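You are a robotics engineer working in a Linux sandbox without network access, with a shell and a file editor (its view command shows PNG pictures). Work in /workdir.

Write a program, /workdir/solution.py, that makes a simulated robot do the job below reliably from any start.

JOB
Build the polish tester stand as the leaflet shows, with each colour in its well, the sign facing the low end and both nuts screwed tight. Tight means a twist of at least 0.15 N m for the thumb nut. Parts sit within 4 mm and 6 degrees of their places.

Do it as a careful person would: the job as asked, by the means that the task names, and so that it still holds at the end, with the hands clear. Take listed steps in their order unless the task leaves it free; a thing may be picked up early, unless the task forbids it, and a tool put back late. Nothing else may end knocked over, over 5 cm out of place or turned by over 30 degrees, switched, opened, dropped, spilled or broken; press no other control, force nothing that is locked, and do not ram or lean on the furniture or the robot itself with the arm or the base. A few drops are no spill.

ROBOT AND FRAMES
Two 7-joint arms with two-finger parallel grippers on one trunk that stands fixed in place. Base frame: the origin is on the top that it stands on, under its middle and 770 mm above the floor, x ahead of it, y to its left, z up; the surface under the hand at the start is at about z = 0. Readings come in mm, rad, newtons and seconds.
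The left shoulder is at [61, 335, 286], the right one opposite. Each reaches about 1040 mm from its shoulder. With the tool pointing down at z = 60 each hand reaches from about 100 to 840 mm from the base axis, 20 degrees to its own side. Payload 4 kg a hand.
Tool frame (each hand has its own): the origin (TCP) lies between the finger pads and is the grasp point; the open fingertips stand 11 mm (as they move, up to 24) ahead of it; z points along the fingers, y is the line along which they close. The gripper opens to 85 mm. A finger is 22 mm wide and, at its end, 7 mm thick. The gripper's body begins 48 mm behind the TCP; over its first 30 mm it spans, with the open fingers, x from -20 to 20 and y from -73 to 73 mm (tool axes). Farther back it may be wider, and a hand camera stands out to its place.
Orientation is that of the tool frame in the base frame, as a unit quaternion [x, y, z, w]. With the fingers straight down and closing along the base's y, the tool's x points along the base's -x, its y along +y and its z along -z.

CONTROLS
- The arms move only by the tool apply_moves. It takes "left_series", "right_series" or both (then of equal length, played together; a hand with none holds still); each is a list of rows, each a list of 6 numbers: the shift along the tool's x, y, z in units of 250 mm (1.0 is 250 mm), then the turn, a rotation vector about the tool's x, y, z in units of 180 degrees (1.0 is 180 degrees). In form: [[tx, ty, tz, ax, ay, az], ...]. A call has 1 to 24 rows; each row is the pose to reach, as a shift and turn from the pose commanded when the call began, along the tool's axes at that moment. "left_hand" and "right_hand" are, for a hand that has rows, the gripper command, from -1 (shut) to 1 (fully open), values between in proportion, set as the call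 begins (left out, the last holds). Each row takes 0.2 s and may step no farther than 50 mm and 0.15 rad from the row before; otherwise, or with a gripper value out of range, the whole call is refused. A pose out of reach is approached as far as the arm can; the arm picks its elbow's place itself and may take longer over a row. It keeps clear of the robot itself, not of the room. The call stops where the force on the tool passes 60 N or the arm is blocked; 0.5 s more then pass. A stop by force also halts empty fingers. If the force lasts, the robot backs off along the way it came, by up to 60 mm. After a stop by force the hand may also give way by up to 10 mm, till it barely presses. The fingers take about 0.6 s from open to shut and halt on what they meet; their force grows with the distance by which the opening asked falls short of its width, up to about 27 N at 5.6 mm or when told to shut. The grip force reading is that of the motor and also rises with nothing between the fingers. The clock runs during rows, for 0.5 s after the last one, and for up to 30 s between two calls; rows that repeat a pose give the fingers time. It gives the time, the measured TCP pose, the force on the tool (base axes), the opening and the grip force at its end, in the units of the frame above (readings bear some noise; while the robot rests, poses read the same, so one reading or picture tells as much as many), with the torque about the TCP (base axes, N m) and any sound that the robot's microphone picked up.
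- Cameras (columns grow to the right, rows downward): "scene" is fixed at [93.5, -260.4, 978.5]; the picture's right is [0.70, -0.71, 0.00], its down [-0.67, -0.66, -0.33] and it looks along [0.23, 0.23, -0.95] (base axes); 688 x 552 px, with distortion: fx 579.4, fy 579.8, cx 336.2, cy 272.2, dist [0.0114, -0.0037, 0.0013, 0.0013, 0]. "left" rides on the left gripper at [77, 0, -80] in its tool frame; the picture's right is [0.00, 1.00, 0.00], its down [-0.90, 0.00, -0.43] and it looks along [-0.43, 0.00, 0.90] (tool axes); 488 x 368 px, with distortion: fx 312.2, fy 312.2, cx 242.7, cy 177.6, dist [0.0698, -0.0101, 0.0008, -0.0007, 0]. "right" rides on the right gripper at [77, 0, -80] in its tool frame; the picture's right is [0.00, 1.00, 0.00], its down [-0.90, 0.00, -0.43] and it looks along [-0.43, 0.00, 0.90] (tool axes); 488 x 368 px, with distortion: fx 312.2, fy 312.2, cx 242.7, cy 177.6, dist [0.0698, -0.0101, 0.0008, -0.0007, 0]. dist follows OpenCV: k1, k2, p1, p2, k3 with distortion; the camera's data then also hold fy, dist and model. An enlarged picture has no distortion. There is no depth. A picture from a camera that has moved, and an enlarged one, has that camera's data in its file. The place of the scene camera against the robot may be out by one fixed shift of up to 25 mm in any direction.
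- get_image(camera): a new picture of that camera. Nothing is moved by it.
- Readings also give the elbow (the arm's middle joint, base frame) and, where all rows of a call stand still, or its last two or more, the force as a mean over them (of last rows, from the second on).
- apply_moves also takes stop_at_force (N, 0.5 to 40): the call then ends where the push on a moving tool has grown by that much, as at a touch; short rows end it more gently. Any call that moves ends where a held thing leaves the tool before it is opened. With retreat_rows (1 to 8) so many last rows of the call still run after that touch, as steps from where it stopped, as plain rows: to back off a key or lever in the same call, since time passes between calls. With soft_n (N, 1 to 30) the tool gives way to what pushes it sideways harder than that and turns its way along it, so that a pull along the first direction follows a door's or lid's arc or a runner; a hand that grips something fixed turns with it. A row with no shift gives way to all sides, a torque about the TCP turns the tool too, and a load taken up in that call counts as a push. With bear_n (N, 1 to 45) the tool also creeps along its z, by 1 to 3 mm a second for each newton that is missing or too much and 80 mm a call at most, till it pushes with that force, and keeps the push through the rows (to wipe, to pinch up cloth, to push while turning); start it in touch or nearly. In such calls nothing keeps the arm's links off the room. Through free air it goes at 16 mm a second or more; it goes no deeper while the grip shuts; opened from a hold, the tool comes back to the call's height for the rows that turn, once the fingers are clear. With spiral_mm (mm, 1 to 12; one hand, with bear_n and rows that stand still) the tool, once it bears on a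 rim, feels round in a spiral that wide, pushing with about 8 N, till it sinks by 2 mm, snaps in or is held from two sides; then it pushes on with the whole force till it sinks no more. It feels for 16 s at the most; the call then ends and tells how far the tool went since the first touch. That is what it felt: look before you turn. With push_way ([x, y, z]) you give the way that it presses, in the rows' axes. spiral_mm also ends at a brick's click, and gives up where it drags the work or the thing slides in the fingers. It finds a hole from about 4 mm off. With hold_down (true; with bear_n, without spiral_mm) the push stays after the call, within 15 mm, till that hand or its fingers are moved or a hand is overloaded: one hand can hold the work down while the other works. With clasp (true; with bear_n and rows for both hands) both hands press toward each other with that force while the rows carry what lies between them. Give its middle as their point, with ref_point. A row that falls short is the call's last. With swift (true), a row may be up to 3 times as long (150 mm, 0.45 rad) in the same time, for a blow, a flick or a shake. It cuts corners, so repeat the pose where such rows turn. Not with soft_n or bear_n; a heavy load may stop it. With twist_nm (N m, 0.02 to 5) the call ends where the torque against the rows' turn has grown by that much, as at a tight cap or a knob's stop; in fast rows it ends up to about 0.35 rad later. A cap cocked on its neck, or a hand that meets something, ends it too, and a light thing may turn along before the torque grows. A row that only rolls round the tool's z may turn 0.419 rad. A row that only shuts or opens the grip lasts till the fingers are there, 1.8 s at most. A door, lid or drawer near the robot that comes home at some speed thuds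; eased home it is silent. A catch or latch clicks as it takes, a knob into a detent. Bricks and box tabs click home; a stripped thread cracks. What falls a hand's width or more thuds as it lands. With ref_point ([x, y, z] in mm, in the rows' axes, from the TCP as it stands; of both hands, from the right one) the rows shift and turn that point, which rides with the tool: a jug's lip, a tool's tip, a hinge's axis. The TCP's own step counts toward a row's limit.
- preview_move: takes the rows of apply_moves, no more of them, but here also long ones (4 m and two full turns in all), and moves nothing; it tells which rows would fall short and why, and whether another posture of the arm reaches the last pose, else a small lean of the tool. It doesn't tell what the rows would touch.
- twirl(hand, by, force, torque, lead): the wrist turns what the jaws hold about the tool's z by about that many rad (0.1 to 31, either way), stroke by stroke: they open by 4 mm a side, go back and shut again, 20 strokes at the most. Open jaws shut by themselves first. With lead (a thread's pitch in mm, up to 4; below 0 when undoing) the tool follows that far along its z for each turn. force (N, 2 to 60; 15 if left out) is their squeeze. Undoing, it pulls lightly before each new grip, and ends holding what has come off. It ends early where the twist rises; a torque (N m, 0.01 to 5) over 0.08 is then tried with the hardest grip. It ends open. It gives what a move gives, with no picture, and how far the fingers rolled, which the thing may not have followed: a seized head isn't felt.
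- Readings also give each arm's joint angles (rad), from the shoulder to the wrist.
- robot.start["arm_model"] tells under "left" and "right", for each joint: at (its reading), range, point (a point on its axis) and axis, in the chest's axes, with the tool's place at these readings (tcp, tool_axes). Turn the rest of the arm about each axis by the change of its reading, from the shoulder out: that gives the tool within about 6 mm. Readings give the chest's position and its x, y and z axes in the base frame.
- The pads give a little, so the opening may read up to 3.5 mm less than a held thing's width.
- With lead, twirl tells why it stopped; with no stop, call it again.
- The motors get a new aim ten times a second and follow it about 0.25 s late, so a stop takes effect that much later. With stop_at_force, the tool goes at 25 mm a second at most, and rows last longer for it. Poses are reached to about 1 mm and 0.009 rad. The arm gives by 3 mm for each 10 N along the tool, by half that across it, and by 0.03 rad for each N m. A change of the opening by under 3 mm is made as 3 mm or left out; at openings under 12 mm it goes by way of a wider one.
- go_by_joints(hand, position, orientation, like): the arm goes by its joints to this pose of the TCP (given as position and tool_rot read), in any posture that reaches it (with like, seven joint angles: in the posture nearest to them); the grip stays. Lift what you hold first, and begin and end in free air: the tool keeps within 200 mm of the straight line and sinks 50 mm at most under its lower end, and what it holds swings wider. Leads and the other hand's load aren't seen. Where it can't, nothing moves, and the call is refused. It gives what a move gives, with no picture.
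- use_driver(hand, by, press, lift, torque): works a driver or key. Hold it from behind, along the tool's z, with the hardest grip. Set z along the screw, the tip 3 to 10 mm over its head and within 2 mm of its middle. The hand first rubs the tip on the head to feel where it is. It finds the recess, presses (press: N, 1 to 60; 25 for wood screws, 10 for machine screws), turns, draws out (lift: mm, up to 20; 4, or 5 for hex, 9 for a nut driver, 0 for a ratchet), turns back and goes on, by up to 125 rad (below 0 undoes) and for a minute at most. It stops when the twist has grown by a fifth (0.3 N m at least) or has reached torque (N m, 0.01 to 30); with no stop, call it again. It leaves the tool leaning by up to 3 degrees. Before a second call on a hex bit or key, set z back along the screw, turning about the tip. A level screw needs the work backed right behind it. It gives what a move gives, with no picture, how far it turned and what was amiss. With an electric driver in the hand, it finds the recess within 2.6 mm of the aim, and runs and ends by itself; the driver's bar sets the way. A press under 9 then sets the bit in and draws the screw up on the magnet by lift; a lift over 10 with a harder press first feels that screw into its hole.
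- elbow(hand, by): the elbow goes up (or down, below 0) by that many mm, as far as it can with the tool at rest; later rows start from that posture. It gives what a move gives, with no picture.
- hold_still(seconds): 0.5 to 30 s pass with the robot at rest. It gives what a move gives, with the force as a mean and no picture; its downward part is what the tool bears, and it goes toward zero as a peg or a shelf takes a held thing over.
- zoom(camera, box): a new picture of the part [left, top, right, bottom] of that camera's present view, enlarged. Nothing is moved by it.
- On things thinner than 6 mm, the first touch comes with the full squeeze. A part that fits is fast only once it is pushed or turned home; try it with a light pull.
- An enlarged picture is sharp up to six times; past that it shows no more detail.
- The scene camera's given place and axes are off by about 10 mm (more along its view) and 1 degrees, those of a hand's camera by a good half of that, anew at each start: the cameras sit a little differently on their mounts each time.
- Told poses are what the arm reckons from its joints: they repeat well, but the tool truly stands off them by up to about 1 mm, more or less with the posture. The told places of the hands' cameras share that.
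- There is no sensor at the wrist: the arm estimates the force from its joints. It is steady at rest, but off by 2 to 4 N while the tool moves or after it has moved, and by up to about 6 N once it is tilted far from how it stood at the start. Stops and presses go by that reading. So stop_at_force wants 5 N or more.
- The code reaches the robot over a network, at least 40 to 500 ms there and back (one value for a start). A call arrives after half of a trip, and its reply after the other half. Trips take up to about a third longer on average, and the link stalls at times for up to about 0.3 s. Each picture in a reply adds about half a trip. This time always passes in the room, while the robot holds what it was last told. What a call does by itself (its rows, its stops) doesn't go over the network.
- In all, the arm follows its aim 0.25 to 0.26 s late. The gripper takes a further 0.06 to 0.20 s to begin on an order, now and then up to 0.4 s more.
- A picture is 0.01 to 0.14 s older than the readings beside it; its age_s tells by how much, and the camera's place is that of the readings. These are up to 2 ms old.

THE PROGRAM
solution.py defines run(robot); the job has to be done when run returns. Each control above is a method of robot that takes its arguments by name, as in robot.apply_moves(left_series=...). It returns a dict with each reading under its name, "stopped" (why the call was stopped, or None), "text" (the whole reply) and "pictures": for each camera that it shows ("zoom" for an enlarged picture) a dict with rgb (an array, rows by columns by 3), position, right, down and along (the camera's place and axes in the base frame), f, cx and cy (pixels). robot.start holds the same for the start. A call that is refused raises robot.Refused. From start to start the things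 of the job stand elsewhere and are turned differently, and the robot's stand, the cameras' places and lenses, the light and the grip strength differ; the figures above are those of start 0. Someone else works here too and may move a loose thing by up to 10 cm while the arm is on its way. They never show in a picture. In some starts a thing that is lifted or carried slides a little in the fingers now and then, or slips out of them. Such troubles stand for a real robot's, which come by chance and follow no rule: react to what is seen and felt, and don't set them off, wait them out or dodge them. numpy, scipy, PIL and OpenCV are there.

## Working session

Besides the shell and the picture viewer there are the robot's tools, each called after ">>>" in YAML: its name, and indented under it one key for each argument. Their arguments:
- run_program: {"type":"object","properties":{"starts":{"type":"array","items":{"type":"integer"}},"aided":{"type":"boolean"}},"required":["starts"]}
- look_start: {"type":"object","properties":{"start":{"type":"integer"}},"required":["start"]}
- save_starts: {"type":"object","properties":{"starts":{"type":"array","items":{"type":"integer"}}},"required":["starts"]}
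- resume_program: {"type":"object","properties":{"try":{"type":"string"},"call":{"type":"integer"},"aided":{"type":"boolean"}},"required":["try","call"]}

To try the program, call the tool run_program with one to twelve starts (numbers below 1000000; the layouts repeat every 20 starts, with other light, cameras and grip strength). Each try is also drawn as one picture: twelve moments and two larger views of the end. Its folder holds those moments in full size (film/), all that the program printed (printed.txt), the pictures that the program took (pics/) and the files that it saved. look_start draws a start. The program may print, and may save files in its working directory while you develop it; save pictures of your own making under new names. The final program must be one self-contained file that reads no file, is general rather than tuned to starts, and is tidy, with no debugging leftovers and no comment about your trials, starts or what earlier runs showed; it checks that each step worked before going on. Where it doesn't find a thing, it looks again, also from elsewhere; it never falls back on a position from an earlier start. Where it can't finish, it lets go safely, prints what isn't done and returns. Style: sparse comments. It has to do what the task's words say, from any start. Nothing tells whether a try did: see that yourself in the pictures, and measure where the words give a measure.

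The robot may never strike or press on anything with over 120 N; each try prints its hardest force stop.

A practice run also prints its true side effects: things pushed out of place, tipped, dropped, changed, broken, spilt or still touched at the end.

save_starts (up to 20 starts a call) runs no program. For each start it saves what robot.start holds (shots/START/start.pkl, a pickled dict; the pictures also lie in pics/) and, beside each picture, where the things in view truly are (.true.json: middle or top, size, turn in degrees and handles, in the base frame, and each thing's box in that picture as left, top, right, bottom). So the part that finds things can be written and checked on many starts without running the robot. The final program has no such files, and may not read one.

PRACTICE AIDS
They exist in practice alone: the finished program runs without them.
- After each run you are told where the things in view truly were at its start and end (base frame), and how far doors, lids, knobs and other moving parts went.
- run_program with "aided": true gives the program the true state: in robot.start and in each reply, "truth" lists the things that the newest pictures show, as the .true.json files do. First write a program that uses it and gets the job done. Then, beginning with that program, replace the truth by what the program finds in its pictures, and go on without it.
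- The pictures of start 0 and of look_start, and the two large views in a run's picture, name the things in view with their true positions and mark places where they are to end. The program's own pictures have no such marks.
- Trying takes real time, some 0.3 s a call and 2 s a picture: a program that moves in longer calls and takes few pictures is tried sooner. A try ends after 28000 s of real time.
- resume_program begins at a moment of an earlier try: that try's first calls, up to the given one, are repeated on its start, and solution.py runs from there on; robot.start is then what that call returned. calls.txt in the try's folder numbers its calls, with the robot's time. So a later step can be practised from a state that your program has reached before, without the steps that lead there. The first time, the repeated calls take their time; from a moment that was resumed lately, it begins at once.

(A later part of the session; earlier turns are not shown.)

```bash
cd /workdir; awk -F'[][ ]' '$2>=480 && $2<=540' runs/022_start136/log.txt | cut -c1-220; sed -n 200,262p src/h_job.py
```

```text
[480 1004s] study 0.63 (-0.1 -0.6 -0.2 | -0.6 -0.0 -0.0) [367.3 -98.8  14.9] 0.97
[482 1008s] feel False to go 0.7 F [-2.6 -0.1  1.2]  q3 -0.18
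[483 1010s] grip 0 -> 25.2
[486 1016s] stand 0.72 (0.5 -0.2 0.6 | -0.2 -0.2 0.2) s[0. 0.] s[0.1 0. ] t[ 0.3 -0. ] t[-0.3 -0.2]
[488 1018s] stand 0.81 (0.0 0.2 -0.4 | -0.0 0.2 -0.1) s[-0. -0.] s[ 0.  -0.1] t[ 0.3 -0. ] t[-0.3 -0.2]
[489 1018s] line_up True 0.82 [-1.5  0.7 -0.6] ['0.00', '0.00', '0.80', '0.00']
[489 1018s] load 0.42 (1.0 -0.3 -2.8 | -0.0 -1.0 -0.0)
[489 1018s]    part vs seat (2.5 -0.3 44.9 | -0.0 -1.2 0.0)
[490 1022s] feel False to go 0.8 F [ 0.8 -1.9  1.6] (0.8 0.1 20.1 | -0.2 -0.2 0.0) q3 0.02
[491 1022s] stand 0.81 (0.2 0.3 0.0 | 0.0 0.0 -0.1) s[-0. -0.] s[ 0.  -0.1] t[ 0.2 -0. ] t[-0.3 -0.2]
[492 1022s] line_up True 0.72 [-1.5  1.2  0.1] ['0.00', '0.00', '0.66', '0.00']
[492 1022s] load 0.56 (-2.2 -0.2 0.9 | 0.0 1.0 -0.0)
[492 1022s]    part vs seat (-1.6 -0.3 23.9 | -0.4 1.9 -0.0)
[493 1025s] feel False to go 0.5 F [-0.8 -0.7 -0.3] (0.4 0.3 14.7 | 0.0 -0.1 -0.0) q3 0.02
[494 1027s] feel True to go 10.9 F [0.4 0.5 1.9] (0.0 0.2 7.9 | 0.0 -0.1 -0.0) q3 0.02
[496 1036s] wiggle False 2 [ 0.   0.  -0.5] [ 0.4 -0.4  2.8]
[497 1036s] stand 0.82 (-0.3 -0.2 -0.2 | -0.0 0.0 0.3) s[-0. -0.] s[-0.1 -0. ] t[ 0.1 -0.1] t[-0.1 -0. ]
[498 1036s] line_up True 0.72 [-1.6  0.8  0.7] ['0.00', '0.00', '0.55', '0.00']
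[498 1036s] load 0.63 (-1.8 -0.2 0.4 | 0.1 0.7 -0.0)
[498 1036s]    part vs seat (2.7 -0.6 7.4 | -0.1 -0.3 -0.0)
[500 1040s] feel False to go 0.7 F [0.  0.4 1. ] (0.5 -0.4 19.8 | 0.2 -0.1 -0.0) q3 0.03
[501 1040s] stand 0.83 (0.0 -0.0 0.1 | -0.0 0.0 -0.0) s[-0. -0.] s[-0.1 -0.1] t[ 0.2 -0. ] t[-0.2 -0.1]
[502 1040s] line_up True 0.74 [-1.4  0.4 -0.7] ['0.00', '0.00', '0.55', '0.00']
[502 1040s] load 0.57 (-2.2 -0.4 0.7 | 0.1 1.5 0.0)
[502 1040s]    part vs seat (1.1 -0.5 20.1 | -0.1 0.7 -0.0)
[503 1042s] feel False to go 0.5 F [0.8 0.1 0.6] (0.3 0.0 14.7 | 0.3 0.2 -0.0) q3 0.03
[504 1045s] feel True to go 10.9 F [-2.2 -1.5  2.6] (-0.3 0.1 7.9 | 0.3 0.2 -0.0) q3 0.03
[506 1053s] wiggle False 2 [-0.3 -0.2 -0.2] [-0.1 -1.   3.8]
[507 1053s] stand 0.83 (-0.4 -0.1 -0.2 | -0.0 -0.0 0.2) s[-0.  0.] s[-0. -0.] t[ 0.1 -0.1] t[-0.1 -0. ]
[508 1053s] line_up True 0.58 [-1.4  0.2  0.7] ['0.00', '0.00', '0.53', '0.00']
[508 1053s] load 0.62 (-1.7 -0.4 -0.1 | 0.1 0.9 0.0)
[508 1053s]    part vs seat (1.5 -0.6 7.3 | 0.0 -0.1 0.0)
[509 1057s] grip 40 -> 39.3
[512 1062s] stand 0.79 (0.9 0.6 -0.9 | -0.1 -0.0 -0.3) s[ 0. -0.] s[-0.   0.1] t[-0.2 -0.1] t[ 0. -0.]
[513 1062s] line_up True 0.68 [-1.   1.   1.4] ['0.00', '0.00', '0.68', '0.00']
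[513 1062s] refit nut 0.51 (2.9 -0.6 8.9 | 0.1 -14.4 -0.0) ['0.71', '0.48'] ['0.36', '0.79']
[515 1067s] feel False to go 0.3 F [ 0.7 -1.2  0.5]  q3 0.26
[516 1068s] grip 0 -> 25.2
[517 1070s] stroke None torque 0.00 -> 0.00 rolled 1.92 [ 0.8 -0.9 -0.9] gap 25.2
[519 1075s] grip 0 -> 25.7
[520 1077s] stroke None torque -0.01 -> 0.00 rolled 1.92 [ 0.7 -0.9  0.5] gap 25.7
[522 1082s] grip 0 -> 25.7
[523 1084s] stroke None torque -0.02 -> 0.06 rolled 1.92 [-0.4 -1.6  0.6] gap 25.7
[524 1088s] apply_moves heard: thud
[525 1089s] grip 0 -> 5.6
[526 1090s] grip 34 -> 34.9
[526 1090s] forget nut
[526 1090s] SETBACK <run_path>.Setback: the fingers didn't shut on it
[528 1098s] park right [ 581.1 -152.8  333.2] ()
[531 1105s] park right [ 181.6 -358.   394.6] ()
[536 1114s] elbow 
[538 1119s] locate nut None
[538 1119s] rediscover nut (array([551.3,  77.6,   7.3]), '(551.4 77.6 17.1 | -71.2 -165.3 0.5)') 24 s
[538 1119s] plan nut right w25 (11.0 0.0 -8.1 | 0.0 -30.0 -0.0) tilts [30. 60.] False
[540 1150s] go_by_joints 
[540 1150s] park left [355.1 396.6 282.7] ()
        scene.map_table(wide)

    def calibrate(self, wide, close):
        """Finds how the cameras sit on the hands, and which way the base faces. Tells if that worked."""
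        base, pairs = self.scene.base, []
        for view in close:
            seen = sight_base(view, base.T)
            pairs += [(view, base, *pair[2:]) for pair in pair_edges([view], [seen], [], 0.5)] if seen else []
        if any(sum(pair[0].arm is arm for pair in pairs) < 2 for arm in self.arms):
            return False
        groups = [[v for v in wide + close if v.arm is arm] for arm in self.arms]
        mounts = [Freedom(views, [v.told for v in views], (4, 4, 10), 0.4) for views in groups]
        freedoms = [*mounts, Freedom([base], base.T, (20, 20, 0.3), (0.05, 0.05, 5)), *(Freedom([v], v.told, 0.4, 0.08) for v in wide + close)]
        for trust in (100, 10, 1):
            adjust(pairs, freedoms, trust=trust)
        fit(wide + close, [base], freedoms, reaches=(3, 2, 1, 0.6))
        for arm, mount in zip(self.arms, mounts):
            arm.mount = pose(mount.moved[:3], turn(mount.moved[3:])) @ arm.mount
        for view in wide + close:
            view.T = view.told @ view.arm.mount
        front, back = (np.mean([gold_strip(v, base.T @ rz(a)) for v in close]) for a in (0, np.pi))
        base.T = base.T @ rz(np.pi * (back > front))
        return agreement(close, base, within=1.0)[0] > 0.45 and abs(front - back) > 0.04

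    def circle(self, target, distance):
        """Pictures of a place from above and from three sides."""
        arm = self.nearer(target)
        rays = [-UP] + [0.7 * d - UP for d in ring(3) * (-1, arm.side, 1)]
        return [self.behold(arm, target, distance, along=ray, aim=-0.1) for ray in rays]

    def seek(self, part, fallen=False):
        """Looks for a part round where it was last, lying in any way, then all over the table."""
        scene, (x, y, _) = self.scene, self.scene.base.middle
        if part.last is not None:
            target = np.r_[np.clip(part.last[:2], (130, -540), (560, 540)), 30]
            if not fallen and self.setbacks < 2:
                scene.locate(part, [self.behold(self.nearer(target), target, 420, aim=-0.1)], target[:2] - 150, target[:2] + 150)
            if part.T is None:
                scene.rediscover(part, self.circle(target, 400), target)
        for target in (x, y, 0), (310, y - 290, 0), (310, y + 270, 0), (200, 0, 0), (500, y - 250, 0), (500, y + 250, 0):
            if part.T is None:
                arm = self.nearer(np.array(target))
                scene.locate(part, [self.behold(arm, target, 500, along=(0, s / 5, -1), twist=s * QUARTER, aim=-0.1) for s in (arm.side, -arm.side)])
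                if part.T is not None:
                    target = part.middle
                    scene.rediscover(part, self.circle(target, 360), target)
        if part.T is None:
            raise Setback("it wasn't found")

    def find_stand(self, arm):
        for twist in (None, -arm.side * QUARTER, arm.side * QUARTER):
            if self.scene.follow_stand(self.behold(arm, self.scene.base.middle, 480, twist=twist)):
                return
        raise Setback("the stand isn't where it was")

    def read_sign(self, sign):
        """Looks at the sign's faces till it has seen the lettering, and turns its frame to suit."""
        faces = [sign.T, sign.T @ rz(np.pi)]
        for k in 2 * sorted((0, 1), key=lambda k: faces[k][0, 1] + 3 * faces[k][2, 1]):
            arm = self.nearer(sign.middle)
            view = self.behold(arm, sign.middle, 330, sign.points, along=0.6 * faces[k][:3, 1] - UP, aim=-0.05)
            trial = Body(SIGN, faces[k])
            if self.scene.settle(trial, [view], self.scene.known(sign, self.scene.leaflet)) < 0.3:
```

```bash
cd /workdir; cat src/f_arm.py; cat hooks.py
```

```text
# ---------------------------------------------------------------- the arms

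class Setback(Exception):
    """A step failed in a way that another attempt may mend."""


class Slip(Setback):
    def __init__(self, part):
        super().__init__("it slipped out of the fingers")
        self.part = part


@lru_cache
def hand_balls(gap, shut):
    """Balls (x, y, z, radius) that cover the hand: its fingers open to gap, reaching as far as they do at width shut."""
    g, tip, own = gap / 2, fingertip(shut), fingertip(gap)
    joint, knuckle = np.array([g + 25.5, own - 51]), np.array([np.interp(gap, [0, 40, 85], [55, 61, 62]), np.interp(gap, [0, 85], [-63, -87])])
    finger = [(x, g + 3.5, tip - 3.5 - d, 3.5) for x in (-7.5, 0, 7.5) for d in (0, 7, 15, 24, 33)]
    finger += [(x, g + 10, own - d, 5) for x in (-4, 4) for d in (14, 22, 30, 37)]
    finger += [(x, g + y, own - d, 6.5) for x in (-8, 8) for y, d in ((9, 44), (17, 45))]
    finger += [(x, *p, 8) for x in (-7, 7) for p in np.linspace(joint, knuckle, 4)]
    finger += [(x, *p, 6) for x in (-14, 14) for p in np.linspace((g + 8, own - 46), (13, -72), 3)]
    body = [(0, y, -68, 20) for y in (-16, 0, 16)] + [(0, y, -92, 25) for y in (-22, 22)] + [(-46, y, z, 19) for y in (-6, 6) for z in (-88, -104)]
    body += [(77, 0, -84, 21), (55, 0, -95, 12), (0, 0, -120, 42), (55, -25, -170, 32), (55, 25, -170, 32)]
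    body += [(0, 0, z, 48) for z in (-160, -200, -240, -280, -315)]
    return np.array(finger + [(x, -y, z, r) for x, y, z, r in finger] + body, float)


def paced(poses, step, swing):
    """Rows along a path, none longer than step (mm) or swing (rad), easing in and out."""
    u = np.r_[0, np.cumsum([max(d / step, w / swing) for d, w in map(apart, poses, poses[1:])])]
    weights = np.r_[0.5, np.ones(int(np.ceil(u[-1] - 1))), 0.5] if u[-1] > 0.5 else np.ones(1)
    at_rows = np.interp(np.cumsum(weights) / weights.sum() * u[-1], u + 1e-9 * np.arange(len(u)), np.arange(len(u)))
    return [between(poses[k], poses[k + 1], s - k) for s in at_rows for k in [min(int(s), len(u) - 2)]]


class Arm:
    def __init__(self, robot, hand):
        self.robot, self.hand, self.side = robot, hand, 1 if hand == "left" else -1
        model = robot.start["arm_model"][hand]
        P = np.array(model["point"], float)
        self.shoulder = np.r_[P[0, :2], P[1, 2]] + robot.start["chest position"]
        self.upper, self.fore, self.tool = (np.linalg.norm(b - a) for a, b in ((P[1], P[3]), (P[3], P[5]), (P[5], model["tcp"])))
        self.signs = np.array([-self.side, 1, self.side, 1, self.side, 1, self.side])
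        self.other = self.held = self.grasp = self.leg = None
        self.watching, self.axis, self.balked = False, None, False
        self.note(robot.start)
        picture = robot.start["pictures"][hand]
        self.camera = inv(self.T) @ camera_pose(picture)
        self.lens = picture["f"], np.array([picture["cx"], picture["cy"]]), np.array(picture["rgb"].shape[1::-1])
        self.mount, self.wood = np.eye(4), None

    def note(self, reply):
        read = lambda name: np.array(reply[self.hand + "_" + name], float)
        self.T = pose(read("position"), Rotation.from_quat(read("tool_rot")).as_matrix())
        self.joints, self.gap = read("joint angles") * self.signs, float(read("finger_gap"))
        self.force, self.torque, self.elbow = read("ft_force"), read("torque"), read("elbow")
        self.aim = self.T
        self.carry_along()
        return reply

    def carry_along(self):
        if self.held:
            self.held.T = self.T @ self.grasp

    # ---- kinematics, with the elbow up

    def solve(self, T):
        """Joint angles for a pose or a stack of them, and how far (rad) they are from the nearest limit."""
        w = T[..., :3, 3] - self.tool * T[..., :3, 2] - self.shoulder
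        a1, r = np.arctan2(w[..., 1], w[..., 0]), np.hypot(w[..., 0], w[..., 1])
        a4 = np.arccos(np.clip((r ** 2 + w[..., 2] ** 2 - self.upper ** 2 - self.fore ** 2) / (2 * self.upper * self.fore), -1, 1))
        a2 = np.arctan2(r, w[..., 2]) - np.arctan2(self.fore * np.sin(a4), self.upper + self.fore * np.cos(a4))
        c, s, C, S = np.cos(a1), np.sin(a1), np.cos(a2 + a4), np.sin(a2 + a4)
        forearm = np.stack([c * C, s * C, -S, -s, c, 0 * c, c * S, s * S, C], -1).reshape(*a1.shape, 3, 3)
        R = forearm @ T[..., :3, :3]
        a5, a6, a7 = np.arctan2(R[..., 1, 2], R[..., 0, 2]), np.arccos(np.clip(R[..., 2, 2], -1, 1)), np.arctan2(-R[..., 2, 1], R[..., 2, 0])
        slack = np.min([2.1 - abs(a1), 2.1 - abs(a2), 2.49 - a4, a4 - 0.3, 2.4 - abs(a5),
                        2.0 - a6, a6 - 0.25, 2.92 - abs(a7), r / 500 - 0.28], 0)
        return np.stack([a1, a2, 0 * a1, a4, a5, a6, a7], -1), slack

    def forward(self, a):
        return (at(*self.shoulder) @ rz(a[0]) @ ry(a[1]) @ at(z=self.upper) @ ry(a[3]) @ at(z=self.fore)
                @ rz(a[4]) @ ry(a[5]) @ rz(a[6] + np.pi) @ at(z=self.tool))

    def limb(self, poses):
        """Points along the forearm and the upper arm, from the wrist up, for a stack of poses."""
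        a = self.solve(poses)[0]
        elbow = self.shoulder + self.upper * np.c_[np.cos(a[:, 0]) * np.sin(a[:, 1]), np.sin(a[:, 0]) * np.sin(a[:, 1]), np.cos(a[:, 1])]
        wrist = poses[:, :3, 3] - self.tool * poses[:, :3, 2]
        return np.concatenate([np.linspace(wrist, elbow, 6, axis=1), np.linspace(elbow, self.shoulder + 0 * elbow, 6, axis=1)[:, 1:4]], 1)

    def links(self, T=None):
        """The post, the upper arm, the forearm and the hand as bodies, where they are or at a pose."""
        T, elbow = (self.T, self.elbow) if T is None else (T, self.limb(T[None])[0, 5])
        ends = (self.shoulder, elbow), (elbow, place(T, (0, 0, -self.tool)))
        limbs = [Body(LINK, pose(a, turn(swing_to(UP, unit(b - a))))) for a, b in ends]
        return [Body(SHOULDER_POST, at(*self.shoulder[:2])), *limbs, Body(HAND, T)]

    @property
    def housing(self):
        """The shoulder joint, which stands out to both sides of the arm."""
        return Body(SHOULDER, at(*self.shoulder) @ rz(self.joints[0]) @ rx(QUARTER))

    def balls(self, poses):
        """Centres and radii of balls that cover the arm, the hand and its load at some poses."""
        poses, B = np.array(poses), np.array([(0, 0, -25, 65), (15, 0, -100, 90), (20, 0, -175, 75), (0, 0, -245, 55)], float)
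        if self.held:
            B = np.r_[B, [[*place(self.grasp, self.held.shape.middle), self.held.shape.radius]]]
        a = self.solve(poses)[0][:, 0]
        hubs = self.shoulder + np.c_[-np.sin(a), np.cos(a), 0 * a][:, None] * [[40], [-40]]
        P = np.concatenate([carry(poses, B[:, :3]), self.limb(poses), hubs], 1)
        return P.reshape(-1, 3), np.tile(np.r_[B[:, 3], np.full(9, 55), 20, 20], len(poses))

    def spacing(self, poses, others=None):
        """How far the arm, at any of these poses, keeps from the other one, where that is or at any of those."""
        (P, r), (Q, s) = self.balls(poses), self.other.balls([self.other.T] if others is None else others)
        return (np.linalg.norm(P[:, None] - Q, axis=-1) - r[:, None] - s).min()

    def lowest(self, T):
        """The height of the lowest point of the hand and what it holds, at a pose or a stack of them."""
        B = hand_balls(60.0, 0.0)
        if self.held:
            B = np.r_[B, np.pad(carry(self.grasp, self.held.shape.edges[::3, 0]), ((0, 0), (0, 1)))]
        return (T[..., 2, :3] @ B[:, :3].T - B[:, 3]).min(-1) + T[..., 2, 3]

    def sweep(self, A, B):
        """A path between two poses on which every joint turns evenly and the height changes evenly."""
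        a, b = self.solve(A)[0], self.solve(B)[0]
        if A is self.T or abs(a[6]) > 2.6:
            a[6] = self.joints[6] + wrap(a[6] - self.joints[6])
        s = np.linspace(0, 1, 4 + int(max(4 * np.abs(b - a).max(), apart(A, B)[0] / 45)))
        path = [self.forward(a + (b - a) * t) for t in s]
        for T, t in zip(path, s):
            T[2, 3] = max(T[2, 3] - 40, A[2, 3] * (1 - t) + B[2, 3] * t)
        return [A, *path[1:-1], B]

    # ---- moving

    def play(self, rows, gap=None, **options):
        """Runs through poses. Rows count from the robot's last aim, which is kept track of. Returns why it stopped early, if it did."""
        for k in range(0, len(rows), 24):
            steps, last = [inv(self.aim) @ T for T in rows[k:k + 24]], rows[k:k + 24][-1]
            call = {self.hand + "_series": [np.r_[D[:3, 3] / 250, turn_of(D) / np.pi].tolist() for D in steps]}
            if gap is not None and k == 0:
                call[self.hand + "_hand"] = float(np.clip(gap / 42.6 - 1, -1, 1))
            reply = self.note(self.robot.apply_moves(**call, **options))
            if self.held and (self.gap < self.leg.width - 5 or "left the tool" in (reply["stopped"] or "")):
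                part, self.held = self.held, None
                part.forget()
                self.grip(max(self.gap, opening(self.leg.width)))
                raise Slip(part)
            self.balked |= "would meet" in reply["text"]
            distance, angle = apart(self.T, last)
            if reply["stopped"] or distance > 7 or angle > 0.06:
                return reply["stopped"] or "it fell short"
            if "out of reach" not in reply["text"]:
                self.aim = last
        return None

    def go(self, *legs, gap=None, brisk=False):
        """Moves along paths one after another; a path is a pose or a list of poses."""
        pace, rows = (70, 0.25) if brisk and not self.held else (44, 0.135), [self.aim]
        for leg in legs:
            path = [rows[-1], *(leg if isinstance(leg, list) else [leg])]
            if len(rows) == 1 or np.dot(apart(path[0], path[-1]), (1, 100)) > 0.5:
                rows += paced(path, *pace)
        why = self.play(rows[1:] + rows[-1:], gap, **({"swift": True} if pace[0] > 50 else {}))
        if why:
            reached = np.argmin([np.dot(apart(self.T, row), (1, 200)) for row in rows])
            self.play(paced([self.aim, *rows[max(reached - 2, 0):max(reached, 1)][::-1]], 44, 0.135))
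            raise Setback(f"the {self.hand} arm stopped: {why}")
        self.aim = between(self.aim, self.T, 0.3)

    def feel(self, T, force=7.0, step=5.0):
        """Moves straight to a pose unless something is in the way. Returns whether something was."""
        n = int(np.clip(np.ceil(max(np.divide(apart(self.aim, T), (step, 0.05)))), 1, 24))
        return bool(self.play([between(self.aim, T, (k + 1) / n) for k in range(n)], stop_at_force=force))

    def grip(self, gap):
        self.play([self.aim], gap)

    def wiggle(self, sweeps):
        """Bears lightly on what the load has met and slides it to and fro by each of the sweeps, till it sinks. Tells if it did."""
        height, down = self.T[2, 3], at(z=-2.5) @ self.aim
        for sweep in sweeps:
            self.play([at(*sweep * k / 3) @ down for k in (0, 1, 2, 3, 3, 2, 1, 0, -1, -2, -3, -3, -2, -1, 0, 1, 0)])
            if self.T[2, 3] < height - 1.4:
                return True
        return False

    def roll(self, T, gap):
        """Opens the fingers, then rolls the tool about its axis to a pose."""
        angle = turn_of(inv(self.aim) @ T)[2]
        rows = [self.aim @ rz(a) for a in np.r_[0, 0, np.linspace(0, angle, 2 + int(abs(angle) / 0.41))]]
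        if self.play(rows + paced([rows[-1], T], 10, 0.1), gap):
            raise Setback("the fingers met something")

    def tighten(self, torque):
        """Gives what is between the fingers a short turn. Tells if it resisted with this torque."""
        return "torque asked" in (self.note(self.robot.twirl(hand=self.hand, by=0.8, force=25, torque=torque))["stopped"] or "")

    @property
    def sag(self):
        """How much lower the elbow is than it could be."""
        return self.shoulder[2] + self.upper * np.cos(self.solve(self.T)[0][1]) - self.elbow[2]

    @property
    def is_cramped(self):
        return self.sag > 45 or abs(self.joints[2]) > 1.0

    def straighten(self):
        """Brings the arm back to its plain posture with the elbow up. The tool ends where it is."""
        if self.sag > 45:
            self.note(self.robot.elbow(hand=self.hand, by=round(self.sag)))
        if abs(self.joints[2]) > 0.6:
            with suppress(self.robot.Refused):
                self.note(self.robot.go_by_joints(hand=self.hand, position=self.T[:3, 3].tolist(), like=(self.solve(self.T)[0] * self.signs).tolist(),
                                                  orientation=Rotation.from_matrix(self.T[:3, :3]).as_quat().tolist()))

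    # ---- looking

    def look(self, points=None, margin=12.0):
        """A picture of everything in view, or an enlarged one of some points with a margin (mm) round them."""
        f, centre, size = self.lens
        lo, hi = np.zeros(2), size.astype(float)
        if points is not None:
            Q = carry(inv(self.T @ self.camera @ self.mount), points)
            uv, pad = f * Q[:, :2] / np.maximum(Q[:, 2:], 20) + centre, f * margin / np.maximum(Q[:, 2:], 20)
            a, b = np.clip((uv - pad).min(0), 0, size), np.clip((uv + pad).max(0), 0, size)
            half = size / 2 * np.clip(((b - a) / size).max(), 0.2, 1)
            middle = np.clip((a + b) / 2, half, size - half)
            lo, hi = middle - half, middle + half
        picture = self.robot.zoom(camera=self.hand, box=[int(round(v)) for v in (*lo, *hi)])["pictures"]["zoom"]
        self.T = camera_pose(picture) @ inv(self.camera)
        self.carry_along()
        fingers = [Body(finger_shape(round(arm.gap)), arm.T) for arm in (self, self.other)]
        view = View(picture, self.mount, fingers + self.links()[:2] + self.other.links())
        view.arm, view.wood = self, wood_tone(view, tone(WOOD) if self.wood is None else self.wood, self.wood is not None)
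        if self.wood is None:
            self.wood = view.wood
        return view


# ================= dev hooks
import pickle, time, base64, zlib, traceback
np.set_printoptions(precision=1, suppress=True, linewidth=200)
class Stop(BaseException): pass
def pack(r):
    r = dict(r)
    if r.get('pictures'):
        r['pictures'] = {k: dict(p, rgb=cv2.imencode('.png', np.asarray(p['rgb'], np.uint8))[1]) for k, p in r['pictures'].items()}
    return r
def unpack(r):
    r = dict(r)
    if r.get('pictures'):
        r['pictures'] = {k: dict(p, rgb=cv2.imdecode(p['rgb'], 1)) for k, p in r['pictures'].items()}
    return r
class Dev: n = 0; t = 0; out = None; job = None; setbacks = 0; t0 = time.time(); text = ''
def log(*a):
    if Dev.out: print('[%d %.0fs]' % (Dev.n, Dev.t), *a, file=Dev.out, flush=True)
class Recorder:
    def __init__(s, robot, start): s.robot, s.start, s.Refused, s.f = robot, start, robot.Refused, open('rec.pkl', 'wb')
    def __getattr__(s, name):
        def call(**k):
            if time.time() - Dev.t0 > CONFIG.get('minutes', 70) * 60: raise Stop('time')
            t0 = time.time(); r = getattr(s.robot, name)(**k); r['real'] = time.time() - t0; Dev.n += 1; Dev.t = r.get('t', Dev.t)
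            pickle.dump((Dev.n, name, k, pack(r)), s.f); s.f.flush()
            extra = [l for l in r['text'].split('\n') if l and not l.startswith(('left_', 'right_', 't:', 'chest'))]
            extra = [l for l in extra if 'joints allow' not in l]; Dev.text = ' / '.join(extra)[:300]
            if name == 'twirl': log(r['stopped'], [r[k['hand'] + x] for x in ('_position', '_finger_gap', '_ft_force', '_torque')], r[k['hand'] + '_joint angles'][-1], [t['centre'] for t in r.get('truth', []) if 'nut' in t['name']])
            if name not in ('zoom', 'apply_moves') or any('sound' in l or 'heard' in l or 'reach' in l or 'left the' in l for l in extra): log(name, ' / '.join(extra)[:400])
            return r
        return call
def bodies_of(sc): return [sc.base, sc.leaflet, *sc.boards, *sc.parts]
def state_of(job):
    sc = job.scene; B = bodies_of(sc)
    return dict(n=Dev.n, bare=sc.bare, B=[(b.T, b.last) for b in B], stand=[B.index(b) for b in sc.stand], racks=[(r.shape is RACKS[SIDE], r.T) for r in sc.racks],
                arms=[{k: getattr(a, k) for k in ('T', 'aim', 'elbow', 'joints', 'gap', 'mount', 'wood', 'watching', 'axis', 'camera', 'force', 'torque')} for a in job.arms])
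def restore(job, st):
    sc = job.scene; B = bodies_of(sc); Dev.n = st['n']; sc.bare = st.get('bare', np.zeros((127, 67), np.float32))
    for b, v in zip(B, st['B']): b.T, b.last = v[:2]
    sc.stand = [B[k] for k in st['stand']]; sc.racks = [Body(RACKS[SIDE if k else BRACE], T) for k, T in st['racks']]
    for a, v in zip(job.arms, st['arms']): a.__dict__.update(v)
def six(T): return '(%.1f %.1f %.1f | %.1f %.1f %.1f)' % (*T[:3, 3], *np.degrees(turn_of(T)))
def spy(cls, name, before=None, after=None):
    f = getattr(cls, name)
    def g(*a, **k):
        c = before(*a, **k) if before else None
        r = f(*a, **k)
        if after: after(c, r, *a, **k)
        return r
    setattr(cls, name, g)
def r2(v): return v if v is None else '%.2f' % v
def off_seat(p): return six(inv(nearest_twin(p.shape, Dev.job.scene.seat(p), p.T)) @ p.T) if p.T is not None else None
def advancing(j, p):
    if p is not getattr(Dev, 'part', None): log('=====', p.name)
    Dev.part = p
spy(Job, 'advance', advancing)
def checkpoint(c, r, j, *a):
    if Dev.out:
        with open('states.pkl', 'ab') as f: pickle.dump(state_of(j), f)
    log('checkpoint', len(j.scene.stand) - 1)
    if len(j.scene.stand) - 1 >= CONFIG.get('steps', 99): raise Stop('steps')
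spy(Job, 'confirm', None, checkpoint); spy(Looker, 'survey', None, checkpoint)
spy(Looker, 'calibrate', None, lambda c, r, j, w, cl: log('calibrate', r, *[six(a.mount) for a in j.arms], six(j.scene.base.T), r2(agreement(cl, j.scene.base)[0])))
spy(Scene, 'find_all', None, lambda c, r, s, v: log('found', *['%s %s' % (b.name[:4], None if b.T is None else '%s/%.1f' % (b.middle.round().astype(int), b.T[2, 2])) for b in [s.leaflet, *s.boards, *s.parts]]))
spy(Job, 'choose', None, lambda c, l, j, p, f: log('plan', p.name, l.arm.hand, 'w%d' % l.width, six(l.G), 'tilts', np.degrees(np.arccos(np.clip(-np.array([(l.start @ l.G)[2, 2], (l.end @ l.G)[2, 2]]), -1, 1))).round(), l.final))
spy(Scene, 'study', lambda s, p, v: p.T, lambda c, r, s, p, v: log('study', r2(r), six(inv(c) @ p.T), p.middle, r2(p.T[2, 2])))
spy(Job, 'fit_load', lambda j, a, v: a.grasp, lambda c, r, j, a, v: log('load', r2(r), six(a.leg.G @ a.grasp)))
spy(Scene, 'fit_stand', lambda s, *a: s.base.T, lambda c, r, s, *a: log('stand', r2(r), six(inv(c) @ s.base.T), *['%s%s' % (b.name[0], (inv(s.base.T @ b.slot) @ b.T)[:2, 3]) for b in s.stand[1:] if b.shape in (SIDE, TRAY)]))
def felt(c, r, a, T, *k):
    p = a.held
    log('feel', r, 'to go %.1f' % apart(a.T, T)[0], 'F', a.force - c, off_seat(p) if p and a.leg.final else '', 'q3 %.2f' % a.joints[2])
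spy(Arm, 'feel', lambda a, *k: a.force, felt)
spy(Arm, 'wiggle', lambda a, f: (a.T, Dev.n), lambda c, r, a, f: log('wiggle', r, Dev.n - c[1], (a.T[:3, 3] - c[0][:3, 3]) @ Dev.job.scene.base.T[:3, :3], a.force))
def refitted(c, r, s, p, v, f, w):
    if not any(a.held is p for a in Dev.job.arms): log('refit', p.name, r2(r), off_seat(p), [r2(agreement([w], p, s.known(p, s.leaflet))[0]) for w in v], [r2(presence(w, p, s.known(p, s.leaflet))) for w in v])
spy(Scene, 'refit', None, refitted)
spy(Scene, 'verify', None, lambda c, r, s, p, v: r or log('VERIFY FAILED', p.name))
spy(Scene, 'rediscover', lambda *a: time.process_time(), lambda c, r, s, p, *a: log('rediscover', p.name, None if p.T is None else (p.middle, six(p.T)), '%.0f s' % (time.process_time() - c)))
spy(Mover, 'park', None, lambda c, r, j, a, *k, **kk: log('park', a.hand, a.T[:3, 3], k[1:] and k[1]))
spy(Mover, 'sidestep', lambda j, a: a.T, lambda c, r, j, a: log('sidestep', a.hand, a.T[:3, 3] - c[:3, 3]))
spy(Looker, 'inspect', lambda j: log('===== inspect'))
def played(c, r, a, rows, gap=None, **k):
    if 'twist_nm' in k: log('stroke', r, 'torque %.2f -> %.2f' % (c[0][2], a.torque[2]), 'rolled %.2f' % turn_of(inv(c[1]) @ a.T)[2], a.force, 'gap %.1f' % a.gap)
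    if k.get('stop_at_force') == 12: log('lead-in', r, a.force)
spy(Arm, 'play', lambda a, *k, **kk: (a.torque, a.T), played)
spy(Scene, 'line_up', lambda s, v: v.T, lambda c, r, s, v: log('line_up', r, r2(s.stand_agreement([v], 15)), (place(v.T @ inv(c), s.base.middle) - s.base.middle) @ v.T[:3, :3], [r2(agreement([v], b, s.known())[0]) for b in s.stand[:4]]))
spy(Job, 'aim', None, lambda c, r, j, a: log('   part vs seat', off_seat(a.held)))
spy(Arm, 'grip', None, lambda c, r, a, g: log('grip %.0f -> %.1f' % (g, a.gap)))
spy(Body, 'forget', lambda b: log('forget', b.name))
spy(Scene, 'locate', None, lambda c, r, s, b, *a: b.last is not None and log('locate', b.name, None if b.T is None else (b.middle, r2(b.T[2, 2]))))
def setback(j):
    Dev.setbacks += 1; log('SETBACK', traceback.format_exc().strip().split('\n')[-1])
    if Dev.setbacks >= CONFIG.get('setbacks', 99): raise Stop('setbacks')
spy(Mover, 'withdraw', setback)
def made(c, r, j, robot):
    Dev.job = j; Dev.dropped = set(); Dev.rng = np.random.default_rng(int(abs(robot.start['left_position'][0]) * 10))
    if Dev.state: restore(j, Dev.state); j.survey = lambda: None
    if Dev.state and 'left_position' in robot.robot.start:
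        for a in j.arms: a.note(robot.robot.start)
spy(Mover, '__init__', None, made)
plain_follow = Mover.follow
def dropping(j, arm, route, gap):
    p = arm.held
    if p and p not in Dev.dropped:
        Dev.dropped.add(p)
        if Dev.rng.random() < CONFIG.get('drop', 0):
            path = [T for leg in route for T in leg]; k = Dev.rng.integers(1, len(path))
            arm.go(path[:k + 1]); log('DROP', p.name, p.middle)
            arm.held = None; arm.go(path[k:k + 3], gap=opening(arm.leg.width)); arm.held = p; arm.grip(0)
    plain_follow(j, arm, route, gap)
Mover.follow = dropping
plain_run = run
def run(robot):
    start, Dev.state = robot.start, None
    if RESUME:
        start, Dev.state = pickle.loads(zlib.decompress(base64.b64decode(RESUME)))
        for p in start['pictures'].values(): p['rgb'] = np.zeros(p['rgb'], np.uint8)
    Dev.out = open('log.txt', 'w'); Dev.t0 = time.time(); rec = Recorder(robot, start)
    pickle.dump((pack(start), Dev.state), rec.f)
    try: plain_run(rec)
    except Stop as e: print('dev stop', e)
    except Exception: log(traceback.format_exc()); raise
    finally: log('END real %.0f s' % (time.time() - Dev.t0))
```

```bash
cd /workdir; for d in runs/02[0-2]_start*; do echo "== $d"; awk '/===== nut/{f=1} f' $d/log.txt | grep -B4 "refit nut" | grep -E "part vs seat|refit nut" | cut -c1-110; done
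```

```text
== runs/020_start103
[390 778s]    part vs seat (0.2 0.3 4.5 | 0.4 -0.4 -0.0)
[395 788s] refit nut 0.73 (-0.0 0.4 4.0 | 0.3 -0.2 -0.0) ['0.87', '0.68'] ['0.98', '0.67']
[421 846s] refit nut 0.73 (-0.3 0.3 2.0 | 0.2 0.4 -0.0) ['0.87', '0.69'] ['0.96', '0.69']
[447 902s] refit nut 0.79 (0.1 0.4 -0.1 | 0.2 0.3 0.0) ['0.87', '0.82'] ['0.95', '0.66']
[474 972s] refit nut 0.71 (-0.6 0.9 -0.9 | -0.1 0.4 -0.0) ['0.71', '0.81'] ['0.51', '0.65']
[522 1080s] refit nut 0.75 (0.1 0.2 4.5 | -0.0 0.2 0.0) ['0.92', '0.68'] ['0.98', '0.63']
[550 1145s] refit nut 0.77 (-0.1 -0.0 2.6 | 0.1 -0.0 -0.0) ['0.92', '0.72'] ['0.98', '0.65']
[576 1202s] refit nut 0.78 (0.5 0.6 0.2 | 0.1 -0.2 0.0) ['0.90', '0.77'] ['0.98', '0.63']
[604 1274s] refit nut 0.80 (0.3 0.6 -1.5 | 0.2 0.5 -0.0) ['0.92', '0.80'] ['0.97', '0.62']
[644 1410s] refit nut 0.79 (0.2 0.7 -1.6 | 0.3 0.2 -0.0) ['0.90', '0.80'] ['0.98', '0.60']
[653 1434s] refit nut 0.83 (0.8 0.5 -1.4 | -0.0 0.1 -0.0) ['0.94', '0.83'] ['0.83', '0.58']
[661 1449s] refit nut 0.77 (-0.0 0.4 -0.8 | -0.1 -0.2 0.0) ['0.75', '0.74', '0.88', '0.82'] ['0.60', '0.58', '
[661 1449s] refit nut 0.77 (-0.5 0.9 -0.9 | -0.1 1.1 -0.0) ['0.76', '0.72', '0.88', '0.83'] ['0.65', '0.41', '
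== runs/020_start104
[465 902s]    part vs seat (0.8 0.0 5.4 | 0.3 0.6 0.0)
[470 910s] refit nut 0.78 (0.1 0.7 5.9 | 0.1 0.4 0.0) ['0.88', '0.00'] ['0.96', None]
[496 961s] refit nut 0.76 (0.3 1.0 3.6 | -0.1 0.7 -0.0) ['0.86', '0.00'] ['0.96', None]
[522 1012s] refit nut 0.75 (0.4 1.1 2.1 | -0.0 0.2 -0.0) ['0.85', '0.00'] ['0.96', None]
[546 1068s] refit nut 0.79 (-0.3 -0.2 -0.7 | -0.1 -0.3 -0.0) ['0.89', '0.00'] ['0.88', None]
[593 1154s]    part vs seat (-0.3 -0.4 4.6 | -0.2 -0.4 -0.0)
[598 1161s] refit nut 0.74 (0.3 -0.2 5.7 | -0.2 -1.1 -0.0) ['0.82', '0.76'] ['0.97', None]
[624 1222s] refit nut 0.75 (0.1 -0.3 3.3 | -0.1 -1.1 -0.0) ['0.82', '0.87'] ['0.98', None]
[650 1281s] refit nut 0.70 (0.3 0.1 1.0 | -0.1 -0.1 -0.0) ['0.79', '0.78'] ['0.98', None]
[674 1344s] refit nut 0.75 (0.7 0.1 -1.3 | -0.0 -0.3 0.0) ['0.82', '0.87'] ['0.78', None]
[682 1357s] refit nut 0.71 (-0.0 -0.5 -1.2 | 0.0 -1.1 0.0) ['0.69', '0.29', '0.75', '0.84'] ['0.92', None, '0.
[682 1357s] refit nut 0.72 (-0.0 -0.6 -1.1 | -0.0 0.5 0.0) ['0.70', '0.77', '0.73', '0.77'] ['0.58', '0.38', '
== runs/020_start105
[352 614s]    part vs seat (0.1 -0.0 5.2 | -0.1 -0.0 -0.0)
[357 623s] refit nut 0.72 (0.2 0.7 5.7 | -0.1 0.8 -0.0) ['0.87', '0.65'] ['0.48', None]
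[383 678s] refit nut 0.66 (-0.5 0.3 2.9 | 0.1 1.6 0.0) ['0.88', '0.60'] ['0.50', None]
[409 732s] refit nut 0.76 (-0.4 0.3 0.8 | 0.2 1.0 0.0) ['0.88', '0.82'] ['0.49', None]
[438 814s] refit nut 0.83 (0.1 0.4 -1.1 | 0.0 0.7 0.0) ['0.87', '0.95'] ['0.63', None]
[455 843s]    part vs seat (-0.1 -0.0 4.6 | -0.2 0.4 0.0)
[460 850s] refit nut 0.79 (0.5 0.9 4.5 | -0.4 0.6 0.0) ['0.91', '0.77'] ['0.59', '0.57']
[486 903s] refit nut 0.75 (0.4 0.4 2.4 | -0.2 -0.1 -0.0) ['0.88', '0.79'] ['0.61', '0.56']
[512 953s] refit nut 0.85 (0.7 0.9 0.2 | -0.5 0.2 -0.0) ['0.91', '0.91'] ['0.62', '0.59']
[540 1017s] refit nut 0.56 (0.7 3.5 -2.7 | -0.4 -0.0 -0.0) ['0.30', '0.97'] ['0.72', '0.57']
== runs/020_start113
[365 607s]    part vs seat (1.0 0.1 4.6 | -0.1 -0.4 0.0)
[370 614s] refit nut 0.79 (0.1 -0.2 4.7 | -0.1 -0.4 0.0) ['0.91', '0.78'] ['0.55', '0.71']
[398 673s] refit nut 0.80 (0.4 -0.2 2.8 | -0.0 -0.7 -0.0) ['0.89', '0.82'] ['0.57', '0.68']
[426 732s] refit nut 0.84 (0.5 -0.2 0.4 | -0.1 -0.5 0.0) ['0.90', '0.90'] ['0.60', '0.67']
[450 788s] refit nut 0.80 (0.7 0.2 -1.4 | -0.3 0.0 -0.0) ['0.81', '0.90'] ['0.99', '0.71']
[528 960s]    part vs seat (-0.2 -0.1 4.6 | -0.1 -0.5 0.0)
[533 967s] refit nut 0.80 (-0.3 -0.9 4.7 | 0.1 -0.6 -0.0) ['0.92', '0.79'] ['0.31', '0.75']
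[559 1018s] refit nut 0.82 (-0.0 -0.6 2.6 | 0.0 -0.7 0.0) ['0.92', '0.83'] ['0.31', '0.73']
[589 1081s] refit nut 0.85 (-0.1 -0.5 0.3 | 0.1 -0.5 0.0) ['0.92', '0.90'] ['0.36', '0.73']
[613 1139s] refit nut 0.82 (0.3 0.2 -1.4 | 0.1 0.1 0.0) ['0.88', '0.88'] ['0.63', '0.79']
[623 1160s] refit nut 0.80 (0.2 0.5 -0.8 | 0.2 0.5 0.0) ['0.77', '0.86', '0.93', '0.75'] ['0.65', '0.35', '0.8
[623 1160s] refit nut 0.77 (0.1 0.6 -0.6 | 0.1 -0.6 0.0) ['0.66', '0.84', '0.80', '0.88'] ['0.79', '0.60', '0.
== runs/021_start100
== runs/021_start115
[409 794s]    part vs seat (0.6 -0.1 4.6 | -0.1 -0.7 0.0)
[414 802s] refit nut 0.73 (-0.1 -0.8 6.4 | -0.1 -1.0 0.0) ['0.91', '0.59'] ['0.26', None]
[499 991s] refit nut 0.86 (0.9 0.4 -1.2 | -0.1 -0.6 0.0) ['0.92', '0.96'] ['0.72', None]
[540 1084s]    part vs seat (-0.1 -0.1 4.9 | -0.1 0.2 -0.0)
[545 1092s] refit nut 0.76 (0.1 0.4 4.9 | -0.3 0.2 -0.0) ['0.91', '0.72'] ['0.67', '0.68']
[626 1272s] refit nut 0.83 (0.6 -0.0 -0.7 | -0.4 0.2 0.0) ['0.85', '0.92'] ['0.96', '0.59']
[638 1302s] refit nut 0.77 (-0.7 0.4 -0.5 | 0.0 0.4 -0.0) ['0.76', '0.76', '0.75', '0.91'] ['0.79', '0.57', '0
[638 1302s] refit nut 0.78 (-0.2 0.0 -0.9 | -0.0 -0.1 -0.0) ['0.69', '0.87', '0.82', '0.83'] ['0.68', '0.57', 
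== runs/021_start117
[396 832s]    part vs seat (-0.5 0.0 4.7 | 0.1 -0.2 0.0)
[401 841s] refit nut 0.84 (-0.7 -0.8 5.0 | 0.2 0.6 -0.0) ['0.94', '0.85'] ['0.95', '0.45']
[480 1028s] refit nut 0.84 (-0.5 -0.1 -1.3 | -0.1 0.0 -0.0) ['0.88', '0.91'] ['0.66', '0.45']
[558 1241s]    part vs seat (-0.4 0.5 4.9 | 0.2 -0.1 0.0)
[563 1250s] refit nut 0.77 (0.1 -0.3 5.0 | 0.5 -0.3 -0.0) ['0.84', '0.81'] ['0.89', '0.75']
[642 1433s] refit nut 0.79 (0.1 0.0 -1.0 | 0.1 0.4 -0.0) ['0.81', '0.87'] ['0.60', '0.69']
[650 1450s] refit nut 0.77 (0.3 -0.6 -0.9 | -0.0 -1.1 -0.0) ['0.67', '0.84', '0.77', '0.90'] ['0.89', '0.43', 
[650 1450s] refit nut 0.81 (-0.1 -0.5 -0.8 | -0.0 0.6 -0.0) ['0.79', '0.91', '0.85', '0.82'] ['0.44', '0.88', 
== runs/021_start118
[400 886s]    part vs seat (0.3 -0.1 5.5 | -0.1 -0.5 -0.0)
[405 895s] refit nut 0.71 (1.2 0.7 4.6 | 0.1 -0.6 0.0) ['0.92', '0.61'] ['0.26', '0.60']
[484 1085s] refit nut 0.81 (-0.5 -0.3 -1.3 | 0.1 -0.1 -0.0) ['0.93', '0.80'] ['0.59', '0.64']
[519 1162s]    part vs seat (0.2 1.0 4.6 | 0.0 -0.2 -0.0)
[524 1171s] refit nut 0.78 (0.1 -0.2 5.9 | -0.1 -0.6 0.0) ['0.88', '0.00'] ['0.28', None]
[600 1350s] refit nut 0.77 (0.8 -0.1 -0.5 | -0.1 -0.6 -0.0) ['0.87', '0.00'] ['0.57', None]
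[609 1371s] refit nut 0.74 (-0.4 0.6 -1.1 | -0.0 -0.1 -0.0) ['0.63', '0.81', '0.79', '0.82'] ['0.52', '0.59', 
[609 1371s] refit nut 0.78 (-0.0 0.3 -1.1 | -0.1 -0.7 0.0) ['0.78', '0.70', '0.86', '0.87'] ['0.52', '0.61', '
== runs/022_start120
[398 779s]    part vs seat (1.1 0.0 5.5 | 0.2 -0.7 0.0)
[403 787s] refit nut 0.79 (-0.5 -0.2 5.5 | -0.0 0.4 0.0) ['0.86', '0.84'] ['0.85', '0.70']
[556 1230s] refit nut 0.73 (-0.5 -0.0 -1.4 | -0.2 -0.4 0.0) ['0.78', '0.80'] ['0.52', '0.68']
[605 1382s] refit nut 0.74 (0.1 -0.4 -1.5 | -0.1 0.8 0.0) ['0.66', '0.87', '0.84', '0.76'] ['0.84', '0.48', No
[683 1581s]    part vs seat (-0.3 0.0 5.1 | -0.0 0.0 0.0)
[688 1589s] refit nut 0.77 (0.6 0.7 4.6 | -0.3 -0.3 0.0) ['0.92', '0.73'] ['0.89', '0.64']
[819 1900s] refit nut 0.55 (0.9 0.0 -1.6 | 0.0 -3.7 0.0) ['0.59', '0.71'] ['0.66', '0.61']
[827 1915s] refit nut 0.73 (-0.3 -0.2 -0.7 | 0.1 0.2 0.0) ['0.59', '0.87', '0.83', '0.00'] ['0.56', '0.48', '0
[827 1915s] refit nut 0.80 (0.0 -0.3 -0.9 | -0.1 1.1 0.0) ['0.70', '0.85', '0.88', '0.89'] ['0.66', '0.47', '0
== runs/022_start125
[405 776s]    part vs seat (0.2 0.1 5.3 | -0.0 0.3 0.0)
[410 786s] refit nut 0.78 (-0.8 -0.5 5.4 | 0.2 1.2 -0.0) ['0.86', '0.82'] ['0.47', None]
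[535 1085s] refit nut 0.79 (0.2 0.4 -1.0 | -0.0 0.3 -0.0) ['0.87', '0.86'] ['0.79', None]
[554 1123s]    part vs seat (-0.6 0.0 4.8 | -0.1 0.5 -0.0)
[559 1131s] refit nut 0.75 (0.2 0.4 5.1 | 0.0 0.8 0.0) ['0.88', '0.72'] ['0.58', None]
[1172 2804s] refit nut 0.86 (0.7 0.6 -1.1 | 0.1 0.4 -0.0) ['0.90', '0.95'] ['0.65', '0.77']
[1182 2827s] refit nut 0.68 (-0.8 0.6 -1.1 | 0.1 -0.1 -0.0) ['0.53', '0.76', '0.80', '0.77'] ['0.57', '0.67', 
[1182 2827s] refit nut 0.74 (1.0 0.4 -1.1 | -0.1 -0.2 -0.0) ['0.74', '0.83', '0.79', '0.76'] ['0.88', None, '0
== runs/022_start128
== runs/022_start129
[401 761s]    part vs seat (-0.1 0.1 4.3 | -0.1 -0.4 -0.0)
[407 774s] refit nut 0.77 (-0.3 -0.1 5.2 | -0.0 0.4 0.0) ['0.88', '0.76'] ['0.97', '0.77']
[488 955s] refit nut 0.59 (0.6 0.2 -0.9 | -0.2 0.3 0.0) ['0.36', '0.91'] ['0.73', '0.74']
[529 1043s]    part vs seat (-0.2 -0.2 4.1 | 0.1 -0.5 0.0)
[535 1056s] refit nut 0.79 (0.6 1.1 4.9 | -0.3 -0.1 -0.0) ['0.94', '0.74'] ['0.97', '0.73']
[618 1249s] refit nut 0.84 (0.8 0.3 -1.5 | -0.1 0.4 0.0) ['0.92', '0.88'] ['0.74', '0.68']
[629 1278s] refit nut 0.75 (0.6 0.3 -1.0 | -0.1 -0.2 0.0) ['0.64', '0.89', '0.83', '0.77'] ['0.75', '0.52', '0
[629 1278s] refit nut 0.75 (-0.3 0.2 -0.8 | -0.0 1.7 0.0) ['0.80', '0.78', '0.78', '0.76'] ['0.47', '0.35', '0
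== runs/022_start131
[366 591s]    part vs seat (0.6 -0.0 5.0 | -0.1 -0.7 0.0)
[371 598s] refit nut 0.76 (0.2 -0.2 5.9 | -0.3 -0.8 -0.0) ['0.92', '0.67'] ['0.23', None]
[454 761s] refit nut 0.82 (-0.3 -0.1 -1.2 | 0.1 -0.4 0.0) ['0.88', '0.92'] ['0.41', None]
[491 824s]    part vs seat (-2.0 1.0 5.3 | 0.2 -0.2 -0.0)
[496 830s] refit nut 0.77 (-0.2 -0.3 5.1 | 0.2 -0.8 0.0) ['0.94', '0.65'] ['0.21', None]
[579 1013s] refit nut 0.78 (1.2 0.3 -1.7 | 0.1 -0.6 0.0) ['0.85', '0.90'] ['0.35', None]
[587 1026s] refit nut 0.71 (0.1 0.1 -1.0 | 0.0 -0.9 0.0) ['0.69', '0.80', '0.82', '0.73'] ['0.36', '0.55', Non
[587 1026s] refit nut 0.77 (0.1 -0.1 -1.2 | -0.0 0.1 0.0) ['0.78', '0.70', '0.88', '0.86'] ['0.59', '0.54', '0
== runs/022_start134
[374 698s]    part vs seat (0.3 0.2 5.0 | 0.1 -0.4 -0.0)
[379 707s] refit nut 0.77 (0.4 0.8 4.5 | -0.0 -0.0 0.0) ['0.86', '0.79'] ['0.96', '0.79']
[514 1025s] refit nut 0.64 (-0.2 0.9 -1.2 | 0.1 -0.2 0.0) ['0.47', '0.91'] ['0.52', '0.78']
[554 1105s]    part vs seat (0.7 0.0 5.2 | -0.1 0.2 0.0)
[559 1112s] refit nut 0.80 (1.2 1.5 5.2 | -0.3 -0.5 -0.0) ['0.92', '0.86'] ['0.98', None]
[694 1496s] refit nut 0.78 (-0.2 -0.2 -1.1 | 0.2 -0.2 0.0) ['0.85', '0.87'] ['0.72', None]
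[704 1520s] refit nut 0.69 (0.7 0.1 -1.0 | -0.0 -0.5 0.0) ['0.67', '0.71', '0.77', '0.72'] ['0.67', '0.59', '0
[704 1520s] refit nut 0.75 (-0.9 0.1 -0.8 | -0.0 1.9 0.0) ['0.69', '0.83', '0.82', '0.78'] ['0.64', None, '0.9
== runs/022_start136
[349 680s]    part vs seat (0.2 -0.2 5.2 | -0.3 -0.3 -0.0)
[354 690s] refit nut 0.68 (-0.3 0.7 5.8 | -0.0 2.7 -0.0) ['0.83', '0.69'] ['0.97', None]
[432 862s] refit nut 0.79 (-0.5 1.1 -1.3 | 0.1 0.6 -0.0) ['0.90', '0.79'] ['0.64', '0.76']
[474 984s] refit nut 0.82 (0.1 -0.1 -0.9 | 0.0 -0.1 0.0) ['0.81', '0.80', '0.91', '0.90'] ['0.27', '0.50', '0.
[508 1053s]    part vs seat (1.5 -0.6 7.3 | 0.0 -0.1 0.0)
[513 1062s] refit nut 0.51 (2.9 -0.6 8.9 | 0.1 -14.4 -0.0) ['0.71', '0.48'] ['0.36', '0.79']
[599 1275s]    part vs seat (-1.0 0.1 4.6 | 0.0 0.2 0.0)
[604 1283s] refit nut 0.75 (-0.1 0.6 4.4 | 0.1 1.1 0.0) ['0.89', '0.73'] ['0.95', '0.75']
[683 1459s] refit nut 0.81 (0.2 0.3 -1.6 | 0.1 0.2 -0.0) ['0.86', '0.87'] ['0.80', '0.76']
[691 1474s] refit nut 0.77 (-0.3 0.2 -0.6 | 0.0 0.3 0.0) ['0.62', '0.85', '0.93', '0.78'] ['0.85', '0.85', '0.
[691 1474s] refit nut 0.80 (0.6 -0.3 -0.5 | 0.1 0.1 0.0) ['0.76', '0.86', '0.85', '0.89'] ['0.55', '0.41', Non
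== runs/022_start139
[400 842s]    part vs seat (0.6 -0.0 4.9 | -0.1 -0.9 -0.0)
[406 856s] refit nut 0.69 (-1.7 -1.3 3.7 | 0.1 -0.6 0.0) ['0.78', '0.00'] ['0.90', None]
[482 1034s] refit nut 0.62 (-0.3 0.1 -0.6 | 0.1 0.2 0.0) ['0.71', '0.00'] ['0.59', None]
[529 1137s] refit nut 0.72 (0.7 0.4 4.4 | 0.1 0.4 -0.0) ['0.94', '0.58'] ['0.91', '0.67']
[610 1330s] refit nut 0.76 (1.2 0.5 -1.3 | -0.0 0.6 0.0) ['0.92', '0.72'] ['0.70', '0.65']
[620 1352s] refit nut 0.78 (0.2 -0.4 -0.8 | -0.1 -0.1 0.0) ['0.69', '0.77', '0.93', '0.85'] ['0.54', '0.51', '
[620 1352s] refit nut 0.82 (0.7 0.7 -0.7 | -0.1 0.9 0.0) ['0.82', '0.85', '0.85', '0.90'] ['0.64', None, '0.45
```

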